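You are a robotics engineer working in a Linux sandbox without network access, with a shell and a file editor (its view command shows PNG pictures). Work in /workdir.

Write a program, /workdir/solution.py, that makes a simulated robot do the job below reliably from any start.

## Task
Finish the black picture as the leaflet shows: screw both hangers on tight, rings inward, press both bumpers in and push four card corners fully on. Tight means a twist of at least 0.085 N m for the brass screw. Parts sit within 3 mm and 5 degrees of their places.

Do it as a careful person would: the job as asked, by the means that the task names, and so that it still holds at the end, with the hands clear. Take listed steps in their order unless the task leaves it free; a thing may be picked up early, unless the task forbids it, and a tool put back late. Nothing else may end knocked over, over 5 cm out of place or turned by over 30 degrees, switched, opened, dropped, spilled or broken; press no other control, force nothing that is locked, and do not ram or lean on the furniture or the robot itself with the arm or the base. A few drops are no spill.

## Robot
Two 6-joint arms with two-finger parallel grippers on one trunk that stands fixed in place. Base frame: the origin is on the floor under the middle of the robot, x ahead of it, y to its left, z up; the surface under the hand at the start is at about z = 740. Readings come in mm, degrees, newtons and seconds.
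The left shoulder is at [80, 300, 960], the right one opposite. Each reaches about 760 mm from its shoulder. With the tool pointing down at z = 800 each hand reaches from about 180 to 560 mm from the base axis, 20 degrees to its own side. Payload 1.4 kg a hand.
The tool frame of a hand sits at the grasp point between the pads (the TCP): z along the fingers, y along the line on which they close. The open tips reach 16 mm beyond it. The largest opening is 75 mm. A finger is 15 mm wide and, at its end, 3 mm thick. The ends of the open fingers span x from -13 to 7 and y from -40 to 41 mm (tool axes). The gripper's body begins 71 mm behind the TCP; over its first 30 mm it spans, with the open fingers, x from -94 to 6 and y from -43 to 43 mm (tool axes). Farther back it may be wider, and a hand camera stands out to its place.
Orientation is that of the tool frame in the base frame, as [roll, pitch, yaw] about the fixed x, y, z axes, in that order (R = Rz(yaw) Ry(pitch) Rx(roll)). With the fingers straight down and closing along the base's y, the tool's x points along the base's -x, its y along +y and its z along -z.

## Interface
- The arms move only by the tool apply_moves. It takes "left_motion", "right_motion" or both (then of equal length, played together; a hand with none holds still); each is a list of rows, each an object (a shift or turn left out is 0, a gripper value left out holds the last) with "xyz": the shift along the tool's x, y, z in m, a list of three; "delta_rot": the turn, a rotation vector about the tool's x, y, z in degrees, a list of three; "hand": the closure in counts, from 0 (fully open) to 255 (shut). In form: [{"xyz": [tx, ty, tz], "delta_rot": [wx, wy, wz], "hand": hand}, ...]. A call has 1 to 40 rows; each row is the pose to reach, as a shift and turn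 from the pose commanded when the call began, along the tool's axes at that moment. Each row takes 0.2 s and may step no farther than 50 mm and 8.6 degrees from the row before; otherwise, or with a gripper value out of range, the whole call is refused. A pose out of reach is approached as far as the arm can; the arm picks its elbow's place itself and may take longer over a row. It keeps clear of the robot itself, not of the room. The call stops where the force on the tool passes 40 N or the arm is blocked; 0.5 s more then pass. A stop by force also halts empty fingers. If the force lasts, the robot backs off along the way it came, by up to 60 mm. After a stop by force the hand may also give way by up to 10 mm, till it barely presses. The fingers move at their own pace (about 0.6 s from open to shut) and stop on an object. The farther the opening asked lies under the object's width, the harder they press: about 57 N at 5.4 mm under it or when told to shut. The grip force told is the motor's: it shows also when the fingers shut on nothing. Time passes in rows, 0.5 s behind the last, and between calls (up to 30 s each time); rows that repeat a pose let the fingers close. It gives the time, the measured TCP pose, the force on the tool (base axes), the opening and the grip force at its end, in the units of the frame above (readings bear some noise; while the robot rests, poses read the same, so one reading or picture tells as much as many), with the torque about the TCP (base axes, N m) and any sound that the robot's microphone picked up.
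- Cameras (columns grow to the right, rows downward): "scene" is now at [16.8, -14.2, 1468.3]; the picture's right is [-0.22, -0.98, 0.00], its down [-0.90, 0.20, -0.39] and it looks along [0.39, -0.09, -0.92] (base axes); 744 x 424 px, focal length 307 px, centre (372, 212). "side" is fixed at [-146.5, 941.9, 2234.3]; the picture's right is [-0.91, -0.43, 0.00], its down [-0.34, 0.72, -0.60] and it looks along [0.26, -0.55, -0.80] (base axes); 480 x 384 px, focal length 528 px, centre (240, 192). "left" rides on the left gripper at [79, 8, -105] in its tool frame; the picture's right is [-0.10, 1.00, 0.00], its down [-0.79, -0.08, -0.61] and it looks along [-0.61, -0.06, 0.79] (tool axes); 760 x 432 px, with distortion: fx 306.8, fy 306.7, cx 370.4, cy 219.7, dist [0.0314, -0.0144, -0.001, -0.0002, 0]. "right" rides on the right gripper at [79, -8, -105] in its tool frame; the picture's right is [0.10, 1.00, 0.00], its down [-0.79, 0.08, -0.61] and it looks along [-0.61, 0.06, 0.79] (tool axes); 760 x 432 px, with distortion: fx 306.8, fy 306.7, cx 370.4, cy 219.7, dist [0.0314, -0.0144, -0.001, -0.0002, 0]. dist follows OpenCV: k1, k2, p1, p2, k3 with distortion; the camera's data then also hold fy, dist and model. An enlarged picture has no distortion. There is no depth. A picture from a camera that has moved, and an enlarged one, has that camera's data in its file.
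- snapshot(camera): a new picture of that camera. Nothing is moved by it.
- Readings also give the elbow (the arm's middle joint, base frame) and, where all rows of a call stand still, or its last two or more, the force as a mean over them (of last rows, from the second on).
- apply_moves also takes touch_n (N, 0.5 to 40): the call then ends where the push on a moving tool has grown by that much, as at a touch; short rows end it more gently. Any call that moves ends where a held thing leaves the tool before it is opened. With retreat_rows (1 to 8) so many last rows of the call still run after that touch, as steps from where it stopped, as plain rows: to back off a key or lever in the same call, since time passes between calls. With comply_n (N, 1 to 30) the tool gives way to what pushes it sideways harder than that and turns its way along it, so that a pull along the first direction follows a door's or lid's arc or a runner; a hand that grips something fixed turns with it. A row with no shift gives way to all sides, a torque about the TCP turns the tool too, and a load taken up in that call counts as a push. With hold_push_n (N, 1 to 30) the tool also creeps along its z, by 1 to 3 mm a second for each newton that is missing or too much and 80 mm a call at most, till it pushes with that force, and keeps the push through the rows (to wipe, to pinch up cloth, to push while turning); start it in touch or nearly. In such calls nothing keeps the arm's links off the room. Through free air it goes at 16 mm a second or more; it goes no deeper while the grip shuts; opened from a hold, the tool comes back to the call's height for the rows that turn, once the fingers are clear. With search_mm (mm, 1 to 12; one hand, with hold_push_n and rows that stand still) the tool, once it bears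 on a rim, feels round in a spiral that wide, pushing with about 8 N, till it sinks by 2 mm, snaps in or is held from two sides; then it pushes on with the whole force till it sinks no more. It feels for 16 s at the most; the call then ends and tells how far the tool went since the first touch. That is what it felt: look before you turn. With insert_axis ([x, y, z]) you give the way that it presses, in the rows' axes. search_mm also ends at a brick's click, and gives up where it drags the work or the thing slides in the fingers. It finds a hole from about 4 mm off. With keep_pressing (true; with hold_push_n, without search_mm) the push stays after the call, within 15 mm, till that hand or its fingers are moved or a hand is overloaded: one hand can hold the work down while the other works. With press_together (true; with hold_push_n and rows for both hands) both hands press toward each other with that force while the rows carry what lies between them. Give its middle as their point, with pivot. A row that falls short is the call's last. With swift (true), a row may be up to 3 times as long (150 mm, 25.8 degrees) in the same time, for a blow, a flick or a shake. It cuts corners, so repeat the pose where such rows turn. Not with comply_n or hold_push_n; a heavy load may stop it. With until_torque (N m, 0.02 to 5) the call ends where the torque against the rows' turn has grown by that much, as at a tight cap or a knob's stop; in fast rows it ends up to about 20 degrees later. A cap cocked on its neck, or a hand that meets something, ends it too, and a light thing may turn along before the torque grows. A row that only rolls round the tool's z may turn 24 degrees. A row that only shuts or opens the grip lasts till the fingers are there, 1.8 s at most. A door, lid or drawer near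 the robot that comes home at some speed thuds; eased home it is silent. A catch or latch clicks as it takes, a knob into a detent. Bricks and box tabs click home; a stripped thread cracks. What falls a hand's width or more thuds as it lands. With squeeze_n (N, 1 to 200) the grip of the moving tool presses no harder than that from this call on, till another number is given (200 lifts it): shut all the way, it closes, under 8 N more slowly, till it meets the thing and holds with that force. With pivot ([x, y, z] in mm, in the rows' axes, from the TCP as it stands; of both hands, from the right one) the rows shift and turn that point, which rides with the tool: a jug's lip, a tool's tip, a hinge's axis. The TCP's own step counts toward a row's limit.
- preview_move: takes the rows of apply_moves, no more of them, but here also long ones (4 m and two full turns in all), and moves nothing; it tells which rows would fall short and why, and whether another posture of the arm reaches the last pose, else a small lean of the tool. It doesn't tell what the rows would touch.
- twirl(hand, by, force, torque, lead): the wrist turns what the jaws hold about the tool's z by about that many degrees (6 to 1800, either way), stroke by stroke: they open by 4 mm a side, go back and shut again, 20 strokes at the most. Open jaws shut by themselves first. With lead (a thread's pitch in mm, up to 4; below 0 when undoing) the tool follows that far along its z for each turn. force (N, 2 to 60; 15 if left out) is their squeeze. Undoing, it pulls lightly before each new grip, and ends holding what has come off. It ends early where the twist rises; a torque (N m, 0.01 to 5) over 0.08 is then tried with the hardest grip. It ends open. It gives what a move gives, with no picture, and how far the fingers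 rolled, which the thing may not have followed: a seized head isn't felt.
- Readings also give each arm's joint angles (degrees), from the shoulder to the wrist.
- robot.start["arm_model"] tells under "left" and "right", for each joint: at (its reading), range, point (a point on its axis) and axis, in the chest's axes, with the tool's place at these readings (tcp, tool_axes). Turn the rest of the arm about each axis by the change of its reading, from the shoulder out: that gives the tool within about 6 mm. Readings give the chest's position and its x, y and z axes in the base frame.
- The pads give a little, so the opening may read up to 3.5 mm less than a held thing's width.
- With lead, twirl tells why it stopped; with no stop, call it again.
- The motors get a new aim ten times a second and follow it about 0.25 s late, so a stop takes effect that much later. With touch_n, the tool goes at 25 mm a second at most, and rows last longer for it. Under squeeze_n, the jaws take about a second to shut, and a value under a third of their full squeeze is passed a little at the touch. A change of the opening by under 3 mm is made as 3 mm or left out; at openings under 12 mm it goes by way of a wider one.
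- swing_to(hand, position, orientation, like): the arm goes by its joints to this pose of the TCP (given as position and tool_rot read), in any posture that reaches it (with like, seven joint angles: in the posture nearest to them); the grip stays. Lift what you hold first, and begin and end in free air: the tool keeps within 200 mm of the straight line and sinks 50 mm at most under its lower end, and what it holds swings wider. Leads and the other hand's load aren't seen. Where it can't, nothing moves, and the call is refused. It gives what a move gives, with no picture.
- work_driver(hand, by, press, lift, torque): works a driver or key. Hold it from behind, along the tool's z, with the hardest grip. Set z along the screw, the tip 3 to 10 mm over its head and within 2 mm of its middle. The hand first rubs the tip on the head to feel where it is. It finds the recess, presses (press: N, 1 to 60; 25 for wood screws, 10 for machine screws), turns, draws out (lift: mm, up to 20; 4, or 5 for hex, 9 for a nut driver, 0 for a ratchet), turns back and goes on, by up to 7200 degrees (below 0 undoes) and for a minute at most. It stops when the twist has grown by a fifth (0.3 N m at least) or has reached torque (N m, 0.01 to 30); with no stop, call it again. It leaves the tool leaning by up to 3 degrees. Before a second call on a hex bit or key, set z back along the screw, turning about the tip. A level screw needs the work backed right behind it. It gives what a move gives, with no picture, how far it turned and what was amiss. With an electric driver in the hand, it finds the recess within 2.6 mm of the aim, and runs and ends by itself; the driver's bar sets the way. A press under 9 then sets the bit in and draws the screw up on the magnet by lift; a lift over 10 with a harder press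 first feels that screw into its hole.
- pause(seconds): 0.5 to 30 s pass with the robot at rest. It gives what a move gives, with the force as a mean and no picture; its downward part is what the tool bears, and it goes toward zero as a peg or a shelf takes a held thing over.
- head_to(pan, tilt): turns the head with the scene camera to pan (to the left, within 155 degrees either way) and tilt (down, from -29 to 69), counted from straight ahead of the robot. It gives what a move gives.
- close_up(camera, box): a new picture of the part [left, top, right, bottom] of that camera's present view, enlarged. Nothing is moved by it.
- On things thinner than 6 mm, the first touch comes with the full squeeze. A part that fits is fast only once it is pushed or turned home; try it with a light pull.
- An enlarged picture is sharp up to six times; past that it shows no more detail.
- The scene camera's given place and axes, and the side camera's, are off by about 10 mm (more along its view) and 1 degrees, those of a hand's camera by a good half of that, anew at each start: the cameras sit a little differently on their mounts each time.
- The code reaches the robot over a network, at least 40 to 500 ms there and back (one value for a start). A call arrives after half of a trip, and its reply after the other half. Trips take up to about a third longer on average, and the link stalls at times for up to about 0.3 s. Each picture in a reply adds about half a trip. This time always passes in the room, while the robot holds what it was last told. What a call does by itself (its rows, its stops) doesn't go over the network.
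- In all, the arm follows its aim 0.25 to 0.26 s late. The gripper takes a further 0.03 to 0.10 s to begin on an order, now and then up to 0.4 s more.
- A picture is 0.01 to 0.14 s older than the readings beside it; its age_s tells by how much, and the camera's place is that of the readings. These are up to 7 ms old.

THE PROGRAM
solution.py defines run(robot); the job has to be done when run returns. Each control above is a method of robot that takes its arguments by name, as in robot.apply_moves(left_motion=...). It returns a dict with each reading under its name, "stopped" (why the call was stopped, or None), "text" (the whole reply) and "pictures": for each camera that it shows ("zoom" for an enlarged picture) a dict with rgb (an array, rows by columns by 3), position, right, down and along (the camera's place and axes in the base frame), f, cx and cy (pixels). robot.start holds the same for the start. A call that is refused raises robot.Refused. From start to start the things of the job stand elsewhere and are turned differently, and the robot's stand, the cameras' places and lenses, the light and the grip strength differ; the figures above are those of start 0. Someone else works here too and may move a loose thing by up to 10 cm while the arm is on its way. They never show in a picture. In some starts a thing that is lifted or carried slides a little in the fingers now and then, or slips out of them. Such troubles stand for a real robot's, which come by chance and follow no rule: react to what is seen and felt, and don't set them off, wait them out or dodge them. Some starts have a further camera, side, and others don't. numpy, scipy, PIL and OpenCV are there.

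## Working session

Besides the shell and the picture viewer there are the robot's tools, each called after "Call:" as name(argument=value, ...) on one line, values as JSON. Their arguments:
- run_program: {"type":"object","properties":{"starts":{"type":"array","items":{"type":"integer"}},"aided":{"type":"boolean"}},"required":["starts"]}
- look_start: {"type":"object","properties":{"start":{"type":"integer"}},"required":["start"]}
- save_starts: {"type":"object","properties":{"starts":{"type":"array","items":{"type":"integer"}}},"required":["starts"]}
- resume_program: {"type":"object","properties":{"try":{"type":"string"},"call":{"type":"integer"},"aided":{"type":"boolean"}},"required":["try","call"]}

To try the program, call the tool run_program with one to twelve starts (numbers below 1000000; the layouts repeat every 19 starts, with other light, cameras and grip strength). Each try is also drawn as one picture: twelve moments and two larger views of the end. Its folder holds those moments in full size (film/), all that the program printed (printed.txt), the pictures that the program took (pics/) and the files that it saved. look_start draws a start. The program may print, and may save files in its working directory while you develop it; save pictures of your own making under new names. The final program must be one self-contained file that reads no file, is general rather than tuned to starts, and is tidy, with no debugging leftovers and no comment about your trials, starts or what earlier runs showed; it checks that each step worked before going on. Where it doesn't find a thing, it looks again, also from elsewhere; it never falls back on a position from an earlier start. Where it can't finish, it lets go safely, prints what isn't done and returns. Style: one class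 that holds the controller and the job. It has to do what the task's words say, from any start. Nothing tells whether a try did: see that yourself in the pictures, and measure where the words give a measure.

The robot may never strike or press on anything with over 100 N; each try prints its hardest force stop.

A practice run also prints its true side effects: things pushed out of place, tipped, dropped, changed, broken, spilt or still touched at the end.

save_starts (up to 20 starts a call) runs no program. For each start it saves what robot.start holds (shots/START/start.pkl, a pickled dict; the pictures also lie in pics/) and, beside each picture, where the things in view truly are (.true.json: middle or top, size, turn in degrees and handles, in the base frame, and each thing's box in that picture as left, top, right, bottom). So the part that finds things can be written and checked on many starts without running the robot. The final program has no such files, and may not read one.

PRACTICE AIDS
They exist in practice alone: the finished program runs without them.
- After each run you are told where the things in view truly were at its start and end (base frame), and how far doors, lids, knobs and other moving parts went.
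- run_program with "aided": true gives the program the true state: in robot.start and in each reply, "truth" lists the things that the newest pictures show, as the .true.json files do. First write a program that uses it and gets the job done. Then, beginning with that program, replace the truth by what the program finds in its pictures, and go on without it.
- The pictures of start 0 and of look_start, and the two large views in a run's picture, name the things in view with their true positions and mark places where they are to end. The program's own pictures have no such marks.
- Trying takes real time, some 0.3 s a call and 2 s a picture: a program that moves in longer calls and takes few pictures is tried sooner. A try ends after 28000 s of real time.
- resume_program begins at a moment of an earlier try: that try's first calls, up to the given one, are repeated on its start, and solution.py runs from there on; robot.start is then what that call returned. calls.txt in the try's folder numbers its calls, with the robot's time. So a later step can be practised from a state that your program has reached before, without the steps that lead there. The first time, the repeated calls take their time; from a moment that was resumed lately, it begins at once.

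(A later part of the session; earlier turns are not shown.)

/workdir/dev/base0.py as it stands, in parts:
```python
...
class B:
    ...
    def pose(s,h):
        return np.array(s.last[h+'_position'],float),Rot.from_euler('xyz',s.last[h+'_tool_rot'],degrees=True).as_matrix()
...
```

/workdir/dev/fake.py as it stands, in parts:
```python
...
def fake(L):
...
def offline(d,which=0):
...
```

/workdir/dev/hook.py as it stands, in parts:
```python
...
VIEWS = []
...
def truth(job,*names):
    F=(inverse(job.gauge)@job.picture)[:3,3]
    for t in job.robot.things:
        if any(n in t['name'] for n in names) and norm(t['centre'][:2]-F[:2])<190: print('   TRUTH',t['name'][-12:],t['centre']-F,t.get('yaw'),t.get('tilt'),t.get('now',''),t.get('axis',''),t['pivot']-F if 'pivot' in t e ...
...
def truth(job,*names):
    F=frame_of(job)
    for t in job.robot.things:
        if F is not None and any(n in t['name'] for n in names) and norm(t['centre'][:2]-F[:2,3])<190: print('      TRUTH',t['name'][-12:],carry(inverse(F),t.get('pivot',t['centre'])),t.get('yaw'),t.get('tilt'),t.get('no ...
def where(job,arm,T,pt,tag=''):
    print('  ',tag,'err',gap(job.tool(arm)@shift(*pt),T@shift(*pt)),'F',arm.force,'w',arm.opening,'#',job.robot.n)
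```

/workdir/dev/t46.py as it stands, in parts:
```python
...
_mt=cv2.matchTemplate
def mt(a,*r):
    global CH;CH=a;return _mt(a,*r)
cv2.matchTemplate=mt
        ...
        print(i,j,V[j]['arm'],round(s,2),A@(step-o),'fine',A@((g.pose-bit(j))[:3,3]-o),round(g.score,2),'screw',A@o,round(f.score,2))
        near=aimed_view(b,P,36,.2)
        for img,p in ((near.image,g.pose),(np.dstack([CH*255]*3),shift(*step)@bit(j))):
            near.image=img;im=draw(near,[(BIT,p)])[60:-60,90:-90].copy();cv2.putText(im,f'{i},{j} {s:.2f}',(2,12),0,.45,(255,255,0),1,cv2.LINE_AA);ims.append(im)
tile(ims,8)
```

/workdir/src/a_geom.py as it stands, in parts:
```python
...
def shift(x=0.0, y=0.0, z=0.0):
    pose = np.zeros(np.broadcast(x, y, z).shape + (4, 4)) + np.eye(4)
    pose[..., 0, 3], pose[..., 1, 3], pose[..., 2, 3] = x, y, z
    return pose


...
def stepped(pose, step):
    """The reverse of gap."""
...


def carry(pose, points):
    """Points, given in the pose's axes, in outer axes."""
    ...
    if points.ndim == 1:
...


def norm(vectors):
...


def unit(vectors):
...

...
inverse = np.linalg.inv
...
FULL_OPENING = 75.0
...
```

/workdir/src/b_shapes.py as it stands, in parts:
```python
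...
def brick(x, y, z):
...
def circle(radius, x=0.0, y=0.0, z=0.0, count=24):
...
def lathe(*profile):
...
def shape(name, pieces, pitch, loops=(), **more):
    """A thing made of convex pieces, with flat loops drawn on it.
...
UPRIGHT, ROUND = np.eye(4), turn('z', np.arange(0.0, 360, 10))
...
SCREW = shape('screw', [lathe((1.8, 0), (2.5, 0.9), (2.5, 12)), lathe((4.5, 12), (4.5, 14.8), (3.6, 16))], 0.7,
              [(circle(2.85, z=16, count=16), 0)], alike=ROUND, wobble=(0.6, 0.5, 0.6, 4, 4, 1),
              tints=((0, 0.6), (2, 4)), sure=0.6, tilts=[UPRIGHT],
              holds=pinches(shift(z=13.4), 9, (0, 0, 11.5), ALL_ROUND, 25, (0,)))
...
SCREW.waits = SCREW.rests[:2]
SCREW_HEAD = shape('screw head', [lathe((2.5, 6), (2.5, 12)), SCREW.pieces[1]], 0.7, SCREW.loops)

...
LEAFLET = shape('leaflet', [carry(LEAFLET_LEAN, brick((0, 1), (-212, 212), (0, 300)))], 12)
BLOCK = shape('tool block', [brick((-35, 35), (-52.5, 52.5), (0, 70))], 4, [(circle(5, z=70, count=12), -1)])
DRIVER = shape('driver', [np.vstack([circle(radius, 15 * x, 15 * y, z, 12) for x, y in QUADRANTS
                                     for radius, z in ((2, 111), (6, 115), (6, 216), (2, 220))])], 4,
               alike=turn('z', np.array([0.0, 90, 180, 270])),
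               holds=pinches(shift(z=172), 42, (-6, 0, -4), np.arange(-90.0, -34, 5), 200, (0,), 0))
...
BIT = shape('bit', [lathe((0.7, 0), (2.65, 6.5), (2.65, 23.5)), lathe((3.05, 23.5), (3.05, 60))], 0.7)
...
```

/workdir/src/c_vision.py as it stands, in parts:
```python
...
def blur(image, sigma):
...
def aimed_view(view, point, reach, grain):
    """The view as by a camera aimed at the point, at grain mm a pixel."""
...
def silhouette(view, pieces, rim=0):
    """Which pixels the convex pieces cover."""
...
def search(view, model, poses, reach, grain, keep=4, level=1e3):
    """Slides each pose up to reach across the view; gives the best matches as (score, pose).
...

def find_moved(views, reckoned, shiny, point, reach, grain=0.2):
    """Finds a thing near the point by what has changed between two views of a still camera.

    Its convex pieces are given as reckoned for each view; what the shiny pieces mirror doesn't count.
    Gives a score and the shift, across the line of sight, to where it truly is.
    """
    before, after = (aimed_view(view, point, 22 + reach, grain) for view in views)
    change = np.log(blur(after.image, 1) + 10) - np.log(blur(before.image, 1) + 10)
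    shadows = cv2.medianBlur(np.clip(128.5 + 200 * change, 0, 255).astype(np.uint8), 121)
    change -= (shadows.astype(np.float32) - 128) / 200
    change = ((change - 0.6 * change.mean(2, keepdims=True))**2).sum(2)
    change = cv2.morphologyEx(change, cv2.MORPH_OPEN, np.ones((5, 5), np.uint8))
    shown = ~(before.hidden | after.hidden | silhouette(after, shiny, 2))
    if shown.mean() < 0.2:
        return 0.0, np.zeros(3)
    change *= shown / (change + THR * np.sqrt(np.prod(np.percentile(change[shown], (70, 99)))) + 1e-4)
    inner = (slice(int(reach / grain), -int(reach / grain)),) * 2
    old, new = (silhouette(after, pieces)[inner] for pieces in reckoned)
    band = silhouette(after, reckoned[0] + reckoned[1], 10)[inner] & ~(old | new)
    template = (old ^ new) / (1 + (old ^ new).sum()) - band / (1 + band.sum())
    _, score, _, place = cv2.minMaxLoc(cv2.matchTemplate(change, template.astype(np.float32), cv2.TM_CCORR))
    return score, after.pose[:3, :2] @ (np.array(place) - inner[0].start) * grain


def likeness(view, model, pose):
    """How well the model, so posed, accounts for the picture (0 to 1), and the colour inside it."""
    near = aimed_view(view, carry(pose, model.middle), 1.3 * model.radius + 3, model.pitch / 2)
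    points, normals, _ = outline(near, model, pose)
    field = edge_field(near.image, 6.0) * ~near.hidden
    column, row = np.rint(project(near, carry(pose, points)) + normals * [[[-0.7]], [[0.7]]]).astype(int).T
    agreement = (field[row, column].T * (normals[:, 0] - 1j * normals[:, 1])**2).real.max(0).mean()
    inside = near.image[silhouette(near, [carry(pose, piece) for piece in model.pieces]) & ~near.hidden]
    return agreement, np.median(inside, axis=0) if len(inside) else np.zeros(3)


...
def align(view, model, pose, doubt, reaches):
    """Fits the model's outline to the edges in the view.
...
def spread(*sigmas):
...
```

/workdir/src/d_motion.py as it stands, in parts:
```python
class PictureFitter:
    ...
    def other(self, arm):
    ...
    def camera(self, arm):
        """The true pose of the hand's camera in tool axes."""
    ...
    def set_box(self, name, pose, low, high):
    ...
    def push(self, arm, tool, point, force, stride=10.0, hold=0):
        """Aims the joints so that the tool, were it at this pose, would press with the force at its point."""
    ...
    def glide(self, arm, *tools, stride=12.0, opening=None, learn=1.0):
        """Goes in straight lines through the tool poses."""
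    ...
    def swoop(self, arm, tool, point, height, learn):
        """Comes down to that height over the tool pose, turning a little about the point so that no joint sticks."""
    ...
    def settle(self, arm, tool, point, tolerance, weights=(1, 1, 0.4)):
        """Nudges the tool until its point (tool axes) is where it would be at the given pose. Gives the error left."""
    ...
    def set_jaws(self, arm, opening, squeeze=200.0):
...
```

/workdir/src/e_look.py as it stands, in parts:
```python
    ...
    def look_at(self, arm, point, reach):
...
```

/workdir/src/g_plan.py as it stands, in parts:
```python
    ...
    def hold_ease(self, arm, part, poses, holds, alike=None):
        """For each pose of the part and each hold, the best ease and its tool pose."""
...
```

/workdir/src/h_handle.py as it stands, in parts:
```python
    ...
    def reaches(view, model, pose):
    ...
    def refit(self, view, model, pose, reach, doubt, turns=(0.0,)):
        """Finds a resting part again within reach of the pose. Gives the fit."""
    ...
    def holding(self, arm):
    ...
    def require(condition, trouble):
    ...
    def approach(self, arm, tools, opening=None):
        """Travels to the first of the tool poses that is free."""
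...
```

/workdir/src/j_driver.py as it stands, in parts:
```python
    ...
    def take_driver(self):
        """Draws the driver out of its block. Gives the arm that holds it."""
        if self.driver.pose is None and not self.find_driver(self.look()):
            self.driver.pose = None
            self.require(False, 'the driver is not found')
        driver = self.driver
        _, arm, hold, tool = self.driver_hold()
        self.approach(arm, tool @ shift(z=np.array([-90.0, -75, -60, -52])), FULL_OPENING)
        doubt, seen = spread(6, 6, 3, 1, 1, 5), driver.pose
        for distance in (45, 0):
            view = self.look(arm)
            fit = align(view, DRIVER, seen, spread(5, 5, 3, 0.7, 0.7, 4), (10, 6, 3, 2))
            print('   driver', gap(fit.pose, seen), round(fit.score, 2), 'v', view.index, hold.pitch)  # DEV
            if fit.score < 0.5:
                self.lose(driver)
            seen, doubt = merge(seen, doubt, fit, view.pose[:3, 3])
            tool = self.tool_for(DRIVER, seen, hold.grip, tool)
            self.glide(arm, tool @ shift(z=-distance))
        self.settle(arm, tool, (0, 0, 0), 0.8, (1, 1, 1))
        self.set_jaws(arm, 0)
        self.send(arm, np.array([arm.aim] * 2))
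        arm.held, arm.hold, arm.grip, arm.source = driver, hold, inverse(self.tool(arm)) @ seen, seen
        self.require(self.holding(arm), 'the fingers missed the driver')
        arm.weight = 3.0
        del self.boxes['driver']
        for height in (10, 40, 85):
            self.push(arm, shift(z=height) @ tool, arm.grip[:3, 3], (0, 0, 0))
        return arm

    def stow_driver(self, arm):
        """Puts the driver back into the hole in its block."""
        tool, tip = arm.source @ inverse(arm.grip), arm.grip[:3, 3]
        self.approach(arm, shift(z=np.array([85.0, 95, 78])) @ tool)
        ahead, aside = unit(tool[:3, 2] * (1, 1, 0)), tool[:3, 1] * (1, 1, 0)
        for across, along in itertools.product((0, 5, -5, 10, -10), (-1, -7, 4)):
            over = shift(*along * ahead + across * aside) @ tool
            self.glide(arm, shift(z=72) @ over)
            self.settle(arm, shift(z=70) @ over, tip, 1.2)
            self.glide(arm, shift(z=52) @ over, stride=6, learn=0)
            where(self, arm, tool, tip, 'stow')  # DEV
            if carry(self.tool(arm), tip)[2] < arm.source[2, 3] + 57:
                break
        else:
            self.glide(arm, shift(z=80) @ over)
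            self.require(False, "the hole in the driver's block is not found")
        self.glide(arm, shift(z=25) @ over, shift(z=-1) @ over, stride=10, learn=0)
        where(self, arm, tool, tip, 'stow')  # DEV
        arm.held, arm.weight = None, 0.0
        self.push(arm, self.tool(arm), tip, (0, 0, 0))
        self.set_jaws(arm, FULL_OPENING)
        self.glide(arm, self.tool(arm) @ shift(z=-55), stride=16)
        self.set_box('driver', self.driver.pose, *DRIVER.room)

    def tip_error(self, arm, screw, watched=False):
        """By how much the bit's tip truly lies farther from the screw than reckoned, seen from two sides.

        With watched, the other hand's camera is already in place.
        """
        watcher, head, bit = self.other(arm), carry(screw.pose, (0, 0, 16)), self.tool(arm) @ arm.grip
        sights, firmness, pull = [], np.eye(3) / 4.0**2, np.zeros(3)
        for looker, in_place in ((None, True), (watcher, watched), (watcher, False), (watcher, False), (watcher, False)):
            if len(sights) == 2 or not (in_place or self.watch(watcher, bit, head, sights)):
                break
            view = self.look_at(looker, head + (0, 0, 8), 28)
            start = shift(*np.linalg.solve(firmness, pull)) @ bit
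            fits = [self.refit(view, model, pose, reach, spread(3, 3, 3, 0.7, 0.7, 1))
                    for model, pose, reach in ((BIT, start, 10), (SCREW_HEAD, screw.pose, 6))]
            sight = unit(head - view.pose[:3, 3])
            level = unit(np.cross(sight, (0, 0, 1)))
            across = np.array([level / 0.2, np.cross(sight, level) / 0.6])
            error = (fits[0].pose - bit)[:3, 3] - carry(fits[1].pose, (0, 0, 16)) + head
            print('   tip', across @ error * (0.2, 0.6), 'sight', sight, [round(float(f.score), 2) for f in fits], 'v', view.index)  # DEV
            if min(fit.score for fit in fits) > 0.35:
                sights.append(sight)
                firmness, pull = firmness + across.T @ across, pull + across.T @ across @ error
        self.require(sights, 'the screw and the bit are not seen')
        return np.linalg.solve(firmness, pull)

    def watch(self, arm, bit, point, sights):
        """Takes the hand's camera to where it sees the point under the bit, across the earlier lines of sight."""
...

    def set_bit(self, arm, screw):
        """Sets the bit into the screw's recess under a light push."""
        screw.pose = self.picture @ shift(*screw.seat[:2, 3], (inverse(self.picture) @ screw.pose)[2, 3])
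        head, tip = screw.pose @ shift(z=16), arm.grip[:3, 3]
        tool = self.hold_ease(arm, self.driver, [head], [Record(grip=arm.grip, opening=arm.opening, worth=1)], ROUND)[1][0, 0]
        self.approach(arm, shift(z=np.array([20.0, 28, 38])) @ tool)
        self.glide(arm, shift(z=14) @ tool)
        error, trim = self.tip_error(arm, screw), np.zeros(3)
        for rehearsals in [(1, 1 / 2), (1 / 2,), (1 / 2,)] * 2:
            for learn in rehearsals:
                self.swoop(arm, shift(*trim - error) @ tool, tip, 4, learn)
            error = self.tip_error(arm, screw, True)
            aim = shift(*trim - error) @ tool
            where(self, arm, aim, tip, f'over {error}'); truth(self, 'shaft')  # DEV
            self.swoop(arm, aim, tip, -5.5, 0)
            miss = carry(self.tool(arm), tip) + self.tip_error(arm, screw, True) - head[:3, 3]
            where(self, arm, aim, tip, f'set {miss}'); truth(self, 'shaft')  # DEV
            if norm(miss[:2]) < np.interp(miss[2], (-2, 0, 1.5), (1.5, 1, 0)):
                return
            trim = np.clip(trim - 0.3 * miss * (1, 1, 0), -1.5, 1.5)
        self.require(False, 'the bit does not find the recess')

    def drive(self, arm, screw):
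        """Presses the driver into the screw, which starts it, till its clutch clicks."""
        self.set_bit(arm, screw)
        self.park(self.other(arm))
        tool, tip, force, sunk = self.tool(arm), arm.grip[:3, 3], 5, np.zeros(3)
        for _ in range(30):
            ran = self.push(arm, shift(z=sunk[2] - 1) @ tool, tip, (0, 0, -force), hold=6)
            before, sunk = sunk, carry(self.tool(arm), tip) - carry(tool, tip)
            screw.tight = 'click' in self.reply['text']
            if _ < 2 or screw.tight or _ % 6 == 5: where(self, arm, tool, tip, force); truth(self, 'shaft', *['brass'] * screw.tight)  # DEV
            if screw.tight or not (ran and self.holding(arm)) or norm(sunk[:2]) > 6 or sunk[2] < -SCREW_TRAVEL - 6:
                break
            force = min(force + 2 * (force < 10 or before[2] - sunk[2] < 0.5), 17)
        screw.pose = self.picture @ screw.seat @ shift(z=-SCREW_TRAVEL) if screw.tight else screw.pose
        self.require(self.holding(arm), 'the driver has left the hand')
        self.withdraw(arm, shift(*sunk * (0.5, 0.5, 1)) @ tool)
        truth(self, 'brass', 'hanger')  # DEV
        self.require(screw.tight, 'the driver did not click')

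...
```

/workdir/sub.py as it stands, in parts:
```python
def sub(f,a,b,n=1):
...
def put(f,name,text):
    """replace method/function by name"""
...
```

View /tmp/m.png

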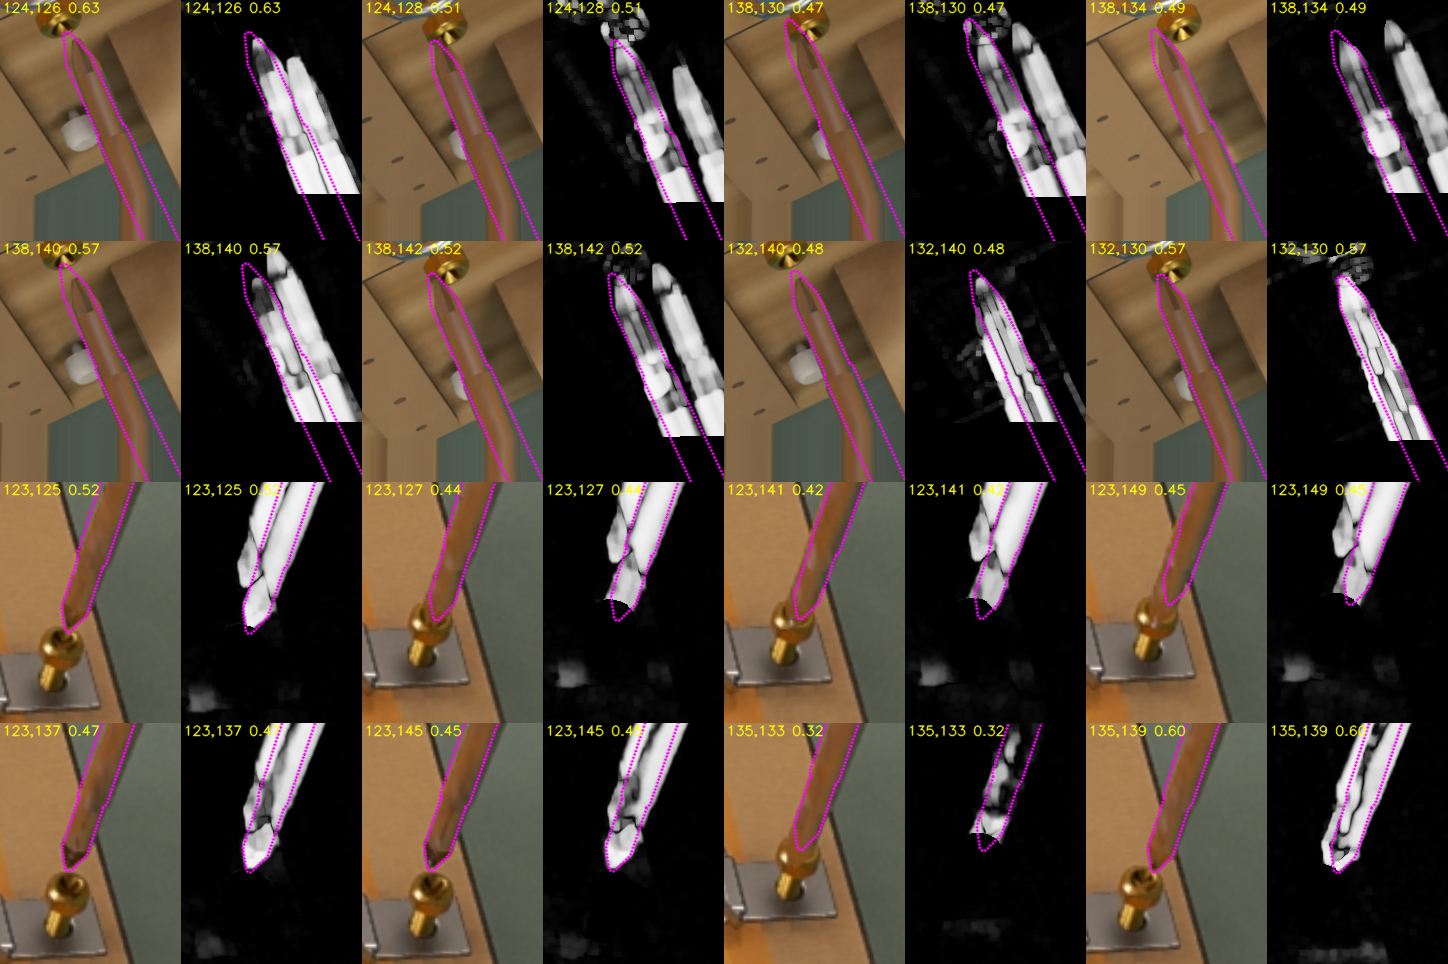

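```bash
cd /workdir; cat > /tmp/t.py <<'E'
exec(open('/workdir/dev/fake.py').read())
job,get=offline('040_start8',317)
sp=job.picture@[p for p in job.parts if p.name=='right screw'][0].seat
H=shape('h',[SCREW.pieces[1]],.7,SCREW.loops)
for j in (126,128,130,142):
    b=get(j);sight=unit(sp[:3,3]-b.pose[:3,3]);lv=unit(np.cross(sight,(0,0,1)));A=np.array([lv,np.cross(sight,lv)])
    for m in (SCREW_HEAD,H,SCREW):
        print(j,m.name,[(round(s,2),(A@(p-sp)[:3,3]).round(1).tolist(),round(float(align(b,m,p,spread(3,3,3,.7,.7,1),job.reaches(b,m,p)).score),2)) for s,p in search(b,m,sp[None],10,.23,4,1)])
E
python3 /tmp/t.py
```

```text
126 screw head [(0.45, [3.0, 1.2], 0.59), (0.37, [3.3, 7.6], 0.16), (0.36, [-1.6, 8.9], 0.29), (0.34, [0.9, 8.3], 0.27)]
126 h [(0.81, [3.0, 1.2], 0.72), (0.36, [0.2, 10.5], 0.29), (0.32, [-0.4, 8.4], 0.21), (0.32, [-1.3, 10.3], 0.27)]
126 screw [(0.52, [3.1, 1.0], 0.57), (0.28, [3.2, 3.5], 0.27), (0.18, [-1.7, 2.5], 0.27), (0.18, [-2.3, 9.1], 0.23)]
128 screw head [(0.38, [3.0, 8.3], 0.27), (0.37, [2.7, 1.3], 0.55), (0.37, [-0.7, 8.6], 0.29), (0.36, [-2.4, 8.8], 0.29)]
128 h [(0.61, [2.7, 1.3], 0.63), (0.39, [-0.0, 10.4], 0.27), (0.34, [1.9, 3.4], 0.19), (0.31, [5.5, 10.5], 0.29)]
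128 screw [(0.36, [3.0, 1.2], 0.51), (0.29, [2.6, 3.5], 0.26), (0.2, [-2.2, 2.5], 0.24), (0.2, [-2.6, 9.2], 0.25)]
130 screw head [(0.39, [2.4, 8.8], 0.26), (0.39, [-2.5, 9.3], 0.26), (0.36, [-0.9, 8.7], 0.2), (0.35, [0.3, 8.8], 0.27)]
130 h [(0.63, [2.3, 1.6], 0.66), (0.33, [1.2, 9.0], 0.29), (0.33, [2.6, 8.9], 0.24), (0.32, [2.8, 4.2], 0.18)]
130 screw [(0.4, [2.4, 1.4], 0.53), (0.26, [2.3, 4.2], 0.27), (0.2, [-2.7, 3.0], 0.24), (0.19, [-2.9, 9.6], 0.26)]
142 screw head [(0.38, [2.5, 8.6], 0.26), (0.37, [0.4, 8.6], 0.26), (0.36, [-2.7, 9.2], 0.25), (0.32, [2.5, 1.2], 0.57)]
142 h [(0.66, [2.6, 1.5], 0.67), (0.34, [-0.4, 10.8], 0.3), (0.31, [2.7, 8.7], 0.25), (0.31, [5.2, 10.9], 0.23)]
142 screw [(0.41, [2.7, 1.3], 0.53), (0.23, [2.4, 4.0], 0.28), (0.21, [-2.5, 2.6], 0.19), (0.19, [-2.8, 9.4], 0.21)]
```

```bash
cd /workdir; cat > /tmp/e.py <<'E'
exec(open('/workdir/sub.py').read())
import re
s=open('src/c_vision.py').read()
a=s.index('def find_moved');b=s.index('def likeness')
s=s[:a]+'''def find_moved(views, reckoned, shiny, point, reach, grain=0.2):
    """Finds a thing near the point by what has changed between two views of a still camera.

    Its convex pieces are given as reckoned for each view; what the shiny pieces mirror doesn't count.
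    Gives the area that speaks for it and the shift, across the line of sight, to where it truly is.
    """
    before, after = (aimed_view(view, point, 20 + reach / 2, grain) for view in views)
    change = np.log(blur(after.image, 1) + 10) - np.log(blur(before.image, 1) + 10)
    shadows = cv2.medianBlur(np.pad(np.clip(128.5 + 200 * change, 0, 255).astype(np.uint8), [(60,), (60,), (0,)], 'reflect'), 121)
    change -= (shadows[60:-60, 60:-60].astype(np.float32) - 128) / 200
    change = ((change - 0.6 * change.mean(2, keepdims=True))**2).sum(2)
    shown = ~(before.hidden | after.hidden | silhouette(after, shiny, 2))
    change = cv2.morphologyEx(change, cv2.MORPH_OPEN, np.ones((5, 5), np.uint8)) * shown
    usual = THR * np.sqrt(np.prod(np.percentile(np.r_[change[shown], 0], (50, 97)))) + 1e-4
    evidence = shown * (change - usual) / (change + usual)
    wide = aimed_view(views[1], point, 20 + 1.5 * reach, grain)
    old, new = (silhouette(wide, pieces) for pieces in reckoned)
    areas = sum(cv2.matchTemplate(mask.astype(np.float32), weights.astype(np.float32), cv2.TM_CCORR)
                for mask, weights in ((old ^ new, evidence), (old & new, np.maximum(evidence, -0.5))))
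    _, area, _, place = cv2.minMaxLoc(areas)
    return area * grain**2, after.pose[:3, :2] @ (len(areas) // 2 - np.array(place)) * grain


'''+s[b:]
open('src/c_vision.py','w').write(s)
sub('b',"shape('screw head', [lathe((2.5, 6), (2.5, 12)), SCREW.pieces[1]], 0.7","shape('screw head', SCREW.pieces[1:], 0.7")
s=open('dev/t46.py').read()
s=s.replace("def mt(a,*r):\n    global CH;CH=a;","def mt(a,*r):\n    global CH;CH=r[0]/2+.5;").replace("aimed_view(b,P,36,.2)","aimed_view(b,P,27,.2)").replace("[60:-60,90:-90]","[20:-20,45:-45]")
open('dev/t46.py','w').write(s)
E
python3 /tmp/e.py; for t in 1 2.5; do python3 dev/t46.py 040_start8 317 $t 124,126,128 138,130,134,140,142 132,140,130 123,125,127,141,149,137,145 135,133,139 | cut -d's' -f1; done
```

```text
124 126 left 258.46 [-6.48  3.99] fine [-6.92  4.11] 0.48 
124 128 left 256.46 [-5.93  3.87] fine [-6.1   3.65] 0.32 
138 130 left 283.64 [-6.17  3.4 ] fine [-6.29  3.21] 0.42 
138 134 left 248.98 [-6.03  3.02] fine [-6.27  3.01] 0.5 
138 140 left 289.09 [-6.32  3.56] fine [-6.47  3.64] 0.47 
138 142 left 294.41 [-6.18  3.45] fine [-6.52  3.37] 0.48 
132 140 left 159.24 [-6.33  3.11] fine [-6.31  3.15] 0.46 
132 130 left 171.66 [-6.38  8.39] fine [-6.4  8.4] 0.36 
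123 125 None 227.63 [-1.99  2.31] fine [-2.04  2.14] 0.54 
123 127 None 198.19 [-1.99  2.99] fine [-2.15  3.04] 0.54 
123 141 None 195.75 [-1.79  2.28] fine [-2.09  2.26] 0.56 
123 149 None 193.94 [-1.79  2.93] fine [-2.16  2.8 ] 0.55 
123 137 None 187.74 [-2.21  6.22] fine [-2.66  6.26] 0.58 
123 145 None 178.09 [-2.15  7.66] fine [-2.57  7.62] 0.59 
135 133 None 92.78 [-2.12  5.18] fine [-2.46  5.13] 0.55 
135 139 None 187.55 [-1.99  5.44] fine [-2.26  5.48] 0.51 
124 126 left 213.59 [-6.32  3.63] fine [-6.64  3.58] 0.44 
124 128 left 191.98 [-5.85  3.24] fine [-6.27  2.83] 0.39 
138 130 left 194.43 [-6.08  3.22] fine [-6.21  2.99] 0.42 
138 134 left 162.23 [-5.94  2.4 ] fine [-6.1   2.49] 0.5 
138 140 left 231.9 [-6.23  3.38] fine [-6.32  3.32] 0.45 
138 142 left 225.43 [-6.01  2.65] fine [-6.21  2.6 ] 0.42 
132 140 left 120.75 [-6.25  2.49] fine [-6.2   2.37] 0.43 
132 130 left 141.93 [-6.23  5.36] fine [-6.48  5.36] 0.37 
123 125 None 198.97 [-2.17 -0.78] fine [-2.34 -0.99] 0.51 
123 127 None 172.15 [-2.18  1.79] fine [-1.97  1.76] 0.47 
123 141 None 168.67 [-1.97  1.71] fine [-2.24  1.67] 0.49 
123 149 None 167.74 [-1.97  1.73] fine [-2.1   1.85] 0.52 
123 137 None 149.32 [-2.21  4.95] fine [-2.6   4.91] 0.57 
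123 145 None 139.39 [-2.21  6.21] fine [-2.54  6.24] 0.59 
135 133 None 58.05 [-2.12  5.18] fine [-2.46  5.13] 0.55 
135 139 None 149.34 [-1.91 -0.69] fine [-2.05 -0.72] 0.62 
```

View /tmp/m.png

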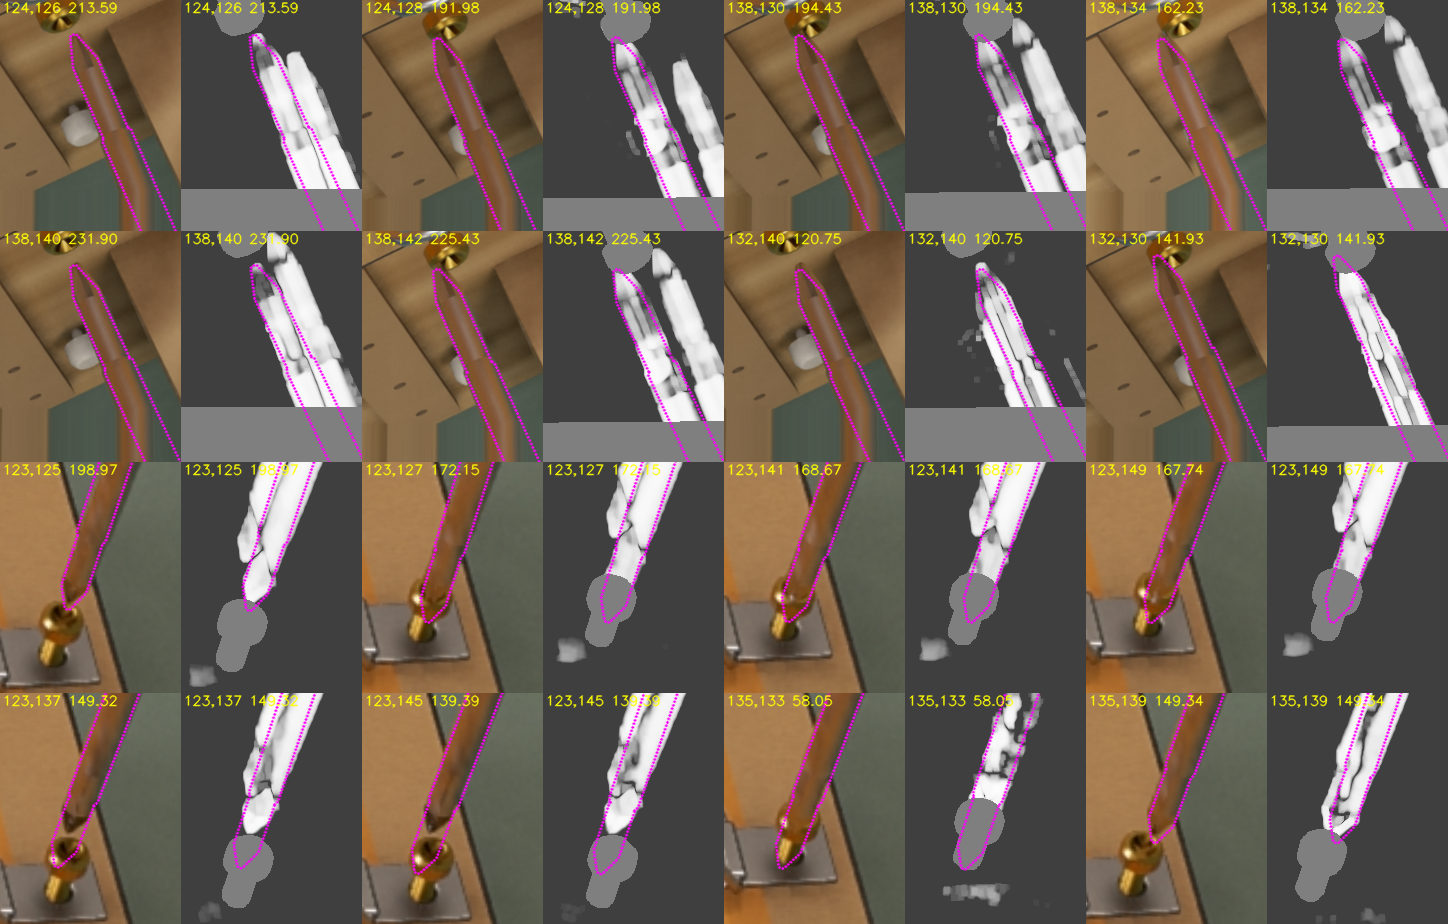

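```bash
cd /workdir; cat > /tmp/e.py <<'E'
exec(open('/workdir/sub.py').read())
sub('c','''    shown = ~(before.hidden | after.hidden | silhouette(after, shiny, 2))
    change = cv2.morphologyEx(change, cv2.MORPH_OPEN, np.ones((5, 5), np.uint8)) * shown
    usual = THR * np.sqrt(np.prod(np.percentile(np.r_[change[shown], 0], (50, 97)))) + 1e-4
    evidence = shown * (change - usual) / (change + usual)
''','''    change, shown = cv2.morphologyEx(change, cv2.MORPH_OPEN, np.ones((5, 5), np.uint8)), ~(before.hidden | after.hidden)
    usual = 2 * np.sqrt(np.prod(np.percentile(np.r_[change[shown], 0], (50, 97)))) + 1e-4
    evidence = shown * np.minimum((change - usual) / (change + usual), 1 - 1.15 * silhouette(after, shiny, 2))
''')
sub('b',"BLOCK = shape('tool block', [brick((-35, 35), (-52.5, 52.5), (0, 70))], 4, [(circle(5, z=70, count=12), -1)])\n",
"BLOCK = shape('tool block', [brick((-35, 35), (-52.5, 52.5), (0, 70))], 4, [(circle(5, z=70, count=12), -1)])\nBLOCK_HOLE = shape('hole', [], 1, [(circle(5, z=64), -1)])\n")
put('j','stow_driver','''    def stow_driver(self, arm):
        """Puts the driver back into the hole in its block."""
        home = self.driver.pose
        self.approach(arm, shift(z=np.array([102.0, 94, 86])) @ home @ inverse(arm.grip))
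        self.find_tip(arm, BLOCK_HOLE, home)
        tip = arm.grip[:3, 3]
        for tool in shift(*np.vstack([np.zeros(3), circle(6, count=6)]).T) @ home @ inverse(arm.grip):
            self.glide(arm, shift(z=76) @ tool, shift(z=71) @ tool)
            self.settle(arm, shift(z=70) @ tool, tip, 1.2)
            self.glide(arm, shift(z=52) @ tool, stride=4, learn=0)
            where(self, arm, tool, tip, 'stow')  # DEV
            if carry(self.tool(arm), tip)[2] < home[2, 3] + 58:
                break
        else:
            self.glide(arm, shift(z=80) @ tool)
            self.require(False, "the hole in the driver's block is not found")
        self.glide(arm, shift(z=25) @ tool, shift(z=-1) @ tool, stride=10, learn=0)
        where(self, arm, tool, tip, 'stow')  # DEV
        arm.held, arm.weight = None, 0.0
        self.push(arm, self.tool(arm), tip, (0, 0, 0))
        self.set_jaws(arm, FULL_OPENING)
        self.glide(arm, self.tool(arm) @ shift(z=-55), stride=16)
        self.set_box('driver', home, *DRIVER.room)
''')
put('j','tip_error','''    def find_tip(self, arm, model, pose):
        """Corrects the driver's grip by where two cameras see its tip, against the round thing that it hangs over.

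        Gives the cameras that stay on watch.
        """
        point, high = carry(pose, model.loops[0][0].mean(0)), self.tool(arm)
        doubt, sights, lookouts = spread(6, 6, 4), [], {}
        for looker in [None] + [self.other(arm)] * 3:
            if looker and not (len(sights) < 2 and self.glide(arm, high) and self.watch(looker, high @ arm.grip, point, sights)):
                break
            lookout = Record(looker=looker, model=model, pose=pose, point=point, tool=self.tool(arm),
                             view=self.look_at(looker, point + (0, 0, 16), 32))
            self.glide(arm, shift(z=0.6 * (point - (high @ arm.grip)[:3, 3])[2]) @ high)
            before, doubt = doubt, self.check_tip(arm, [lookout], doubt, 14, 1)
            if doubt is not before:
                sights.append(unit(point - lookout.view.pose[:3, 3]))
                lookouts[looker is None] = lookout
        return list(lookouts.values())

    def check_tip(self, arm, lookouts, doubt, reach=4, lengthwise=10):
        """Turns the driver's grip till the tip is where the lookouts see it. Gives the doubt left about its place."""
        for lookout in lookouts:
            model, point, tool = lookout.model, lookout.point, self.tool(arm)
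            view = self.look_at(lookout.looker, point + (0, 0, 16), 32)
            fit = self.refit(view, model, lookout.pose, 10, spread(3, 3, 3, 0.7, 0.7, 1))
            bits = shift(*carry(fit.pose @ inverse(lookout.pose), point) - point) @ np.array([lookout.tool, tool]) @ arm.grip
            area, error = find_moved([lookout.view, view], [[carry(bit, piece) for piece in BIT.pieces] for bit in bits],
                                     [carry(fit.pose, piece) for piece in model.pieces], carry(bits[1], (0, 0, 12)), reach)
            sight = unit(point - view.pose[:3, 3])
            level = unit(np.cross(sight, (0, 0, 1)))
            across = np.array([level / 0.25, np.cross(sight, level) / lengthwise])
            print('   tip', across @ error * (0.25, lengthwise), 'sight', sight, round(area), round(float(fit.score), 2), 'v', view.index)  # DEV
            VIEWS[view.index]['fits'].append(('bit', inverse(view.pose) @ shift(*error) @ bits[1], area))  # DEV
            if area > 25 and fit.score > 0.42:
                doubt = inverse(inverse(doubt) + across.T @ across)
                step, lever = doubt @ across.T @ across @ error, tool[:3, :3] @ arm.grip[:3, 3]
                arm.grip = inverse(tool) @ stepped(tool @ arm.grip, np.r_[step, np.degrees(np.cross(lever, step)) / (lever @ lever)])
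        return doubt
''')
put('j','set_bit','''    def set_bit(self, arm, screw):
        """Sets the bit into the screw's recess under a light push."""
        screw.pose = self.picture @ shift(*screw.seat[:2, 3], (inverse(self.picture) @ screw.pose)[2, 3])
        hold = Record(grip=arm.grip, opening=arm.opening, worth=1)
        bit = self.hold_ease(arm, self.driver, [screw.pose @ shift(z=16)], [hold], ROUND)[1][0, 0] @ arm.grip
        for _ in range(2):
            self.approach(arm, shift(z=np.array([40.0, 32, 24])) @ bit @ inverse(arm.grip))
            lookouts, trim = self.find_tip(arm, SCREW_HEAD, screw.pose), np.zeros(2)
            self.require(lookouts, 'the screw and the bit are not seen')
            for rehearsals in [(1, 1 / 2), (1 / 2,), (1 / 2,)]:
                for height, learn in [(5, learn) for learn in rehearsals] + [(-5.5, 0)]:
                    self.swoop(arm, shift(*trim) @ bit @ inverse(arm.grip), arm.grip[:3, 3], height, learn)
                    if learn < 1:
                        self.check_tip(arm, lookouts, spread(0.7, 0.7, 0.2))
                    miss = (self.tool(arm) @ arm.grip - bit)[:3, 3]
                    print('   over' if learn else 'set', miss, 'trim', trim, '#', self.robot.n); learn < 1 and truth(self, 'shaft')  # DEV
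                if norm(miss[:2]) < 1.5:
                    return
                trim = np.clip(trim - 0.4 * miss[:2], -2, 2)
        self.require(False, 'the bit does not find the recess')
''')
sub('j',"            ran = self.push(arm, shift(z=sunk[2] - 1)","            self.push(arm, shift(z=sunk[2] - 1)")
sub('j',"not (ran and self.holding(arm)) or","not self.holding(arm) or")
sub('j',"arm.held, arm.hold, arm.grip, arm.source = driver, hold, inverse(self.tool(arm)) @ seen, seen","arm.held, arm.hold, arm.grip = driver, hold, inverse(self.tool(arm)) @ seen")
E
python3 /tmp/e.py; ./lg 040_start6 1 400 | grep -E "STEP|tried|gauge|swoop|held|: |move" | sed -n '1,200p' | grep -n "" | awk -F: '/tried/{c++} c<=9' | tail -48 | cut -c1-170
```

```text
5:swoop [0.1 -0.7 3.6] # 65
6:swoop [1.8 0.5 0.8] # 67
7:gauge [2.1 0.4 0.9]
8:52:move left screw right 9 0.0 1.18 # 86 224.8
9:swoop [1.8 0.3 2.5] # 101
10:swoop [0 -1 0.2] # 103
11:gauge [0 -0.8 0.1]
12:swoop [0 -1.6 2.4] # 107
13:swoop [0.8 0.7 3.2] # 109
14:swoop [0.2 -0.3 3] # 111
15:swoop [-1.7 -2.8 -0.3] # 113
16:tried [-1.8 -2.7 2.3] aim [0.1 0.3] trim [0 0] TRUE [-1.8 -3.2 2] yaw -154.0 tilt 0
17:swoop [-1.4 -3 -0.5] # 120
18:tried [-1.8 -1.6 2.5] aim [-0.2 0.1] trim [0.7 1.1] TRUE [-1.8 -1.2 2] yaw -154.0 tilt 0
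19:swoop [0.5 -0.5 4] # 127
20:swoop [-1.8 -2.9 0.1] # 129
21:tried [-0.7 -1.1 2.4] aim [-0.2 0.1] trim [1.2 1.5] TRUE [-0.8 -1.2 2] yaw -154.0 tilt 0
22:swoop [-0.2 -0.4 2.8] # 136
23:swoop [1.4 -0.8 3.3] # 138
24:swoop [0.1 -0.7 3.9] # 140
25:swoop [-2.3 -2.6 -0.1] # 142
26:tried [-1.2 -0.8 2.3] aim [-0.3 0.1] trim [1.4 1.5] TRUE [-1.8 -1.2 2] yaw -155.0 tilt 0
27:swoop [-1.2 -2.9 -0.5] # 149
28:tried [-0.1 -1.6 2.3] aim [-0.3 0.2] trim [1.5 1.5] TRUE [-0.8 -1.2 2] yaw -155.0 tilt 1
29:swoop [0.5 -0.7 3.2] # 156
30:swoop [-1 -3.3 -0.1] # 158
31:tried [-0.6 -1.4 2.5] aim [-0.3 0.2] trim [1.4 1.5] TRUE [-0.8 -1.2 2] yaw -156.0 tilt 1
32:swoop [1.2 -0.3 5] # 165
33:swoop [0.4 -1.2 2.5] # 167
34:swoop [-0.1 -1 2] # 169
35:swoop [-0.8 -2.8 -0.5] # 171
36:tried [0.5 -0.8 2.2] aim [-0.3 0.2] trim [1.5 1.5] TRUE [0.2 -1.2 2] yaw -156.0 tilt 0
37:swoop [-1.7 -3 -0.8] # 178
38:held [0.7 -0.1 -1.2 0.1 -0.2 -0.4] 0.66 SLID 0.79 0.72 7.9 v 103
39:tried [-0.8 -1.6 2.8] aim [-0.3 0.2] trim [1.2 1.5] TRUE [-0.8 -1.2 2] yaw -157.0 tilt 1
40:swoop [1.1 0.3 2.7] # 185
41:swoop [-2.1 -3.2 0.3] # 187
42:tried [-0.7 -1.1 2.7] aim [-0.2 0.2] trim [1.4 1.5] TRUE [-0.8 -1.2 2] yaw -157.0 tilt 1
43:left screw: the screw does not find its hole
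44:174:STEP mount_hanger left screw # 217 531.2
45:175:move left screw right 9 10.0 1.08 # 217 531.2
46:swoop [1.2 -1.4 1] # 232
47:swoop [0.4 -0.2 0.2] # 234
48:gauge [0.6 -0.3 0.2]
49:swoop [-0.6 -0.9 3] # 238
50:swoop [2 0.7 5.5] # 240
51:swoop [0.5 -0.5 3.9] # 242
52:swoop [0.8 -0.2 -2.9] # 244
```

```bash
cd /workdir; ./lg 040_start17 30 215 all | grep -vE "^ *picture|OFFSET|checkpoint|TROUBLE" | cut -c1-130 | head -120
```

```text
held [0.1 0.1 -0.3 0.3 -0.1 -0.4] 0.63 0.63 0.94 22.1 v 27
swoop [0.2 -1.9 1.9] # 55
swoop [1.1 -1.6 2.6] # 57
swoop [0.9 -0.7 -1.4] # 59
held [0 0 -0.1 -0.3 -0.1 0.2] 0.62 0.62 0.94 22.1 v 31
gauge [0.9 -1.1 -1.3]
slid [1 -3.3 0.2 0.2 0.3 0] # 62
slid [0.5 0.5 1.6 0.3 -0.2 0.2] # 65
slid [0.1 0.1 1.6 0.1 -0.1 0] # 71
see left hanger [-0.1 -0.2 0 0.1 0.1 0.5] 0.58 1.0 v 37
49:move left screw right 9 -30.0 1.1 # 75 157.5
first left screw [3.1 -0.3 1.9 0.1 -0.1 2] 0.87 v 38
see left screw [-1.1 -3.2 -1.2 -0.3 -0.1 -0.3] 0.09 1.0 v 39
left screw: the screw is not where it was
track [0 0 0 0 0 0] 0.97 0.93 tilt 0.0 v 40
review right hanger [-0.2 -0.3 0 0 0 -0.7] 0.72 1.0 v 41
review right screw [0.1 -0.1 0 0 0 -0.1] 0.77 1.0 v 42
review left bumper [0 0 0 0 0 0.1] 0.81 1.0 v 43
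spot screw [361.5 -207.7 752.5] 0.18 0.55 v 44
spot screw [361.6 -207.8 752.5] 0.18 0.48 v 47
spot screw [361.6 -207.8 752.5] 0.18 0.5 v 49
spot screw [361.6 -207.8 752.5] 0.18 0.5 v 50
spot screw [361.6 -207.8 752.5] 0.18 0.5 v 51
spot screw [361.6 -207.8 752.5] 0.18 0.49 v 52
65:STEP mount_hanger left screw # 93 171.9
66:move left screw right 9 -80.0 0.33 relay # 93 171.9
first left screw [3.6 -0.6 -0.1 -0.2 0 3.3] 0.54 v 53
see left screw [0.7 -1.7 1.9 0.2 -0.1 8.4] 0.54 1.0 v 54
see left screw [-0.2 0.5 0.9 -0.4 0 2.7] 0.49 1.0 v 55
pinch 0.96 6 w 8.2 [-1.1 -0.1 0.7 0.8 -0.8 0]
held [-0.2 0 -0.1 0.2 0.1 -0.1] 0.16 0.16 0.76 8.2 v 56
left screw: the screw is not seen in the hand
track [0 0 0 0 0 0] 0.97 0.93 tilt 0.0 v 57
review right hanger [-0.1 0 0 0 0 -0.2] 0.75 1.0 v 58
spot screw [357.1 -207.7 752.5] 0.18 0.66 v 59
78:STEP mount_hanger left screw # 116 238.4
79:move left screw right 9 -80.0 0.18 relay # 116 238.4
first left screw [2.5 -0.5 0.4 0.4 -0.2 2.7] 0.73 v 60
see left screw [0.2 -2.2 1.6 0.1 0 0.4] 0.57 1.0 v 61
see left screw [-0.7 1.2 1 -0.4 0.1 -0.9] 0.49 1.0 v 62
pinch 0.97 7 w 7.9 [0.5 -0.1 0.2 0.4 0.4 -0.1]
held [0.2 0 0.1 -0.2 0.6 -0.1] 0.52 0.52 0.73 7.9 v 63
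held [0 0 0 0 0 0] 0.53 0.53 0.74 7.9 v 64
86:move left screw right 9 -80.0 0.37 relay # 137 279.6
first left screw [1 -2.5 -0.3 0.8 0.5 -1.5] 0.74 v 65
see left screw [2.2 -1.3 -0.4 -0.2 -0.1 1.4] 0.62 1.0 v 66
see left screw [-0.4 0 0.3 0.1 0.1 -0.4] 0.47 1.0 v 67
pinch 1.34 13 w 7.9 [0.4 0 1.6 -0.4 -0.2 0]
held [-0.7 0 -0.7 0.1 -0.3 -0.3] 0.37 SLID 0.5 0.74 7.9 v 68
held [0.1 0 -0.1 0 -0.4 0] 0.47 0.47 0.74 7.9 v 69
93:move left screw right 9 50.0 0.13 relay # 164 323.7
first left screw [-2.8 -0.2 1.4 -1.1 -1.3 -0.2] 0.84 v 70
see left screw [0.1 0.7 -1.5 -0.7 -1 0.1] 0.86 1.0 v 71
see left screw [0.9 -0.6 0.9 -0.1 0 0.1] 0.85 1.0 v 72
pinch 0.84 4 w 8.4 [-0.4 0.1 -1.2 -0.2 -0.3 -0.1]
held [0 -0.1 0 -0.1 0.9 0] 0.43 0.43 0.77 8.4 v 73
held [0 -0.1 0 0.3 0.1 0] 0.45 0.45 0.77 8.4 v 74
100:move left screw right 9 -30.0 1.05 # 182 361.9
first left screw [-3.6 0.1 3.6 -15.9 78.3 18.8] 0.71 v 75
102:move left screw right 9 -75.0 0.35 relay # 184 367.8
first left screw [0.3 0.1 -0.5 0.4 -0.7 -0.1] 0.68 v 76
see left screw [0.8 0.4 -1.1 0 0.2 -0.1] 0.58 1.0 v 77
see left screw [-0.9 0.7 -0.1 0.2 -0.6 -0.3] 0.57 1.0 v 78
pinch 0.79 2 w 7.9 [0.1 0 0 0.1 -0.3 0]
held [0.2 0.2 0.2 -0.8 2 0.2] 0.41 0.41 0.74 7.9 v 79
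held [-0.1 0 0.2 -0.5 1.1 0.2] 0.42 0.42 0.76 7.9 v 80
109:move left screw left 9 35.0 1.12 # 200 398.7
first left screw [4 7.3 -0.2 -0.6 0.1 -0.1] 0.77 v 81
see left screw [-1.3 -1.1 0 -0.3 0 -1.9] 0.76 1.0 v 82
see left screw [-0.3 0.4 2.2 -0.1 0.2 1.2] 0.66 1.0 v 83
pinch 0.6 5 w 7.7 [-0.8 0 1.2 -0.1 0.1 0]
held [-0.1 -0.1 -0.1 0.2 1.8 0] 0.5 0.5 0.74 7.7 v 84
held [0 0.1 -0.1 -0.1 0.4 0] 0.5 0.5 0.73 7.7 v 85
see left hanger [0 0.2 0 0 0 0.2] 0.58 0.71 v 87
swoop [0.7 -0.2 3.2] # 220
swoop [-1.2 -1.1 -1.6] # 222
held [-0.1 0 -0.1 -0.1 -0.3 -0.1] 0.5 0.5 0.73 7.7 v 90
gauge [-1.6 -0.8 -1.3]
swoop [-0.9 -1.6 3.5] # 226
swoop [-0.6 -0.1 3] # 228
swoop [0.6 -0.1 3] # 230
swoop [-0.2 -0.1 -3.9] # 232
held [0.1 0 -0.1 0.1 -0.4 0] 0.59 0.59 0.74 7.7 v 96
tried [-0.2 0.2 -1.8] aim [0 0] trim [0 0] TRUE [-0.8 -0.2 1] yaw 57.0 tilt 2
see left hanger [0.1 0.5 0 0 0.1 -0.5] 0.61 0.93 v 99
see left screw [-0.4 -0.2 0 -0.1 0 0] 0.82 1.0 v 101
143:STEP mount_hanger right screw # 240 462.7
144:move right hanger right 21.6 -15.0 1.17 relay # 240 462.7
first right hanger [3.8 -2.7 -0.5 -0.3 -0.2 1] 0.77 v 102
see right hanger [-0.4 -0.8 0.4 -0.8 -0.7 -1] 0.64 1.0 v 103
see right hanger [-0.3 0.1 0.4 0.1 -0.2 0.7] 0.66 1.0 v 104
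pinch 0.44 2 w 22.1 [0 0.1 -1 -0.2 -0.2 -0.3]
held [-0.2 0.1 -0.6 0.5 0 -0.1] 0.68 0.68 0.96 22.1 v 105
held [-0.1 0.1 -0.1 -0.7 0.6 -0.6] 0.68 0.68 0.93 22.1 v 106
151:move right hanger right 21.6 -15.0 1.2 # 257 499.4
first right hanger [-0.8 1.9 -0.1 -1 -1.1 -1] 0.85 v 107
see right hanger [-0.3 -0.1 -0.3 -0.4 -0.3 0.1] 0.65 1.0 v 108
see right hanger [-0.4 0 0.5 -1.8 -0.5 0.3] 0.61 1.0 v 109
pinch 0.9 3 w 22.1 [-1.3 -0.1 -2.2 -0.1 0 -0.2]
held [-0.1 0 -0.1 -0.2 0.9 -0.2] 0.63 0.63 0.93 22.1 v 110
held [-0.1 0 -0.2 0.1 -0.1 0.2] 0.62 0.62 0.91 22.1 v 111
swoop [1.7 0.1 3] # 272
swoop [0.1 -0.9 2.6] # 274
swoop [1.8 -0.2 0.2] # 276
held [0 -0.1 0 -0.8 -0.1 -0.4] 0.6 0.6 0.93 22.1 v 115
gauge [1.8 -0.1 0.6]
slid [2 -1.2 0.2 0.8 0.4 0.3] # 279
slid [-0.3 1.4 0.1 0 0.1 0.4] # 282
slid [-1 -0.7 0 -0.1 0.3 0.1] # 290
see right hanger [-0.5 -1.9 0 -0.1 0 -0.6] 0.63 0.96 v 121
176:move right hanger right 21.6 -15.0 1.21 # 307 573.3
first right hanger [0.8 0.1 -0.1 0.6 0.2 -0.1] 0.83 v 122
see right hanger [0.1 0.2 -0.7 -1 -0.4 -0.2] 0.61 1.0 v 123
see right hanger [-0.7 1 -0.5 -0.4 0 0] 0.6 1.0 v 124
pinch 0.69 2 w 21.8 [-0.8 -0.1 -1.1 0.2 0 -0.2]
held [0.4 0.4 0 0.8 0 1.1] 0.65 0.65 0.9 21.8 v 125
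held [0.1 0 -0.2 0.1 0.1 0] 0.64 0.64 0.89 21.8 v 126
swoop [0 -1.3 2] # 321
swoop [0.4 -1.1 3.2] # 323
swoop [0.9 -1.2 -0.4] # 325
```

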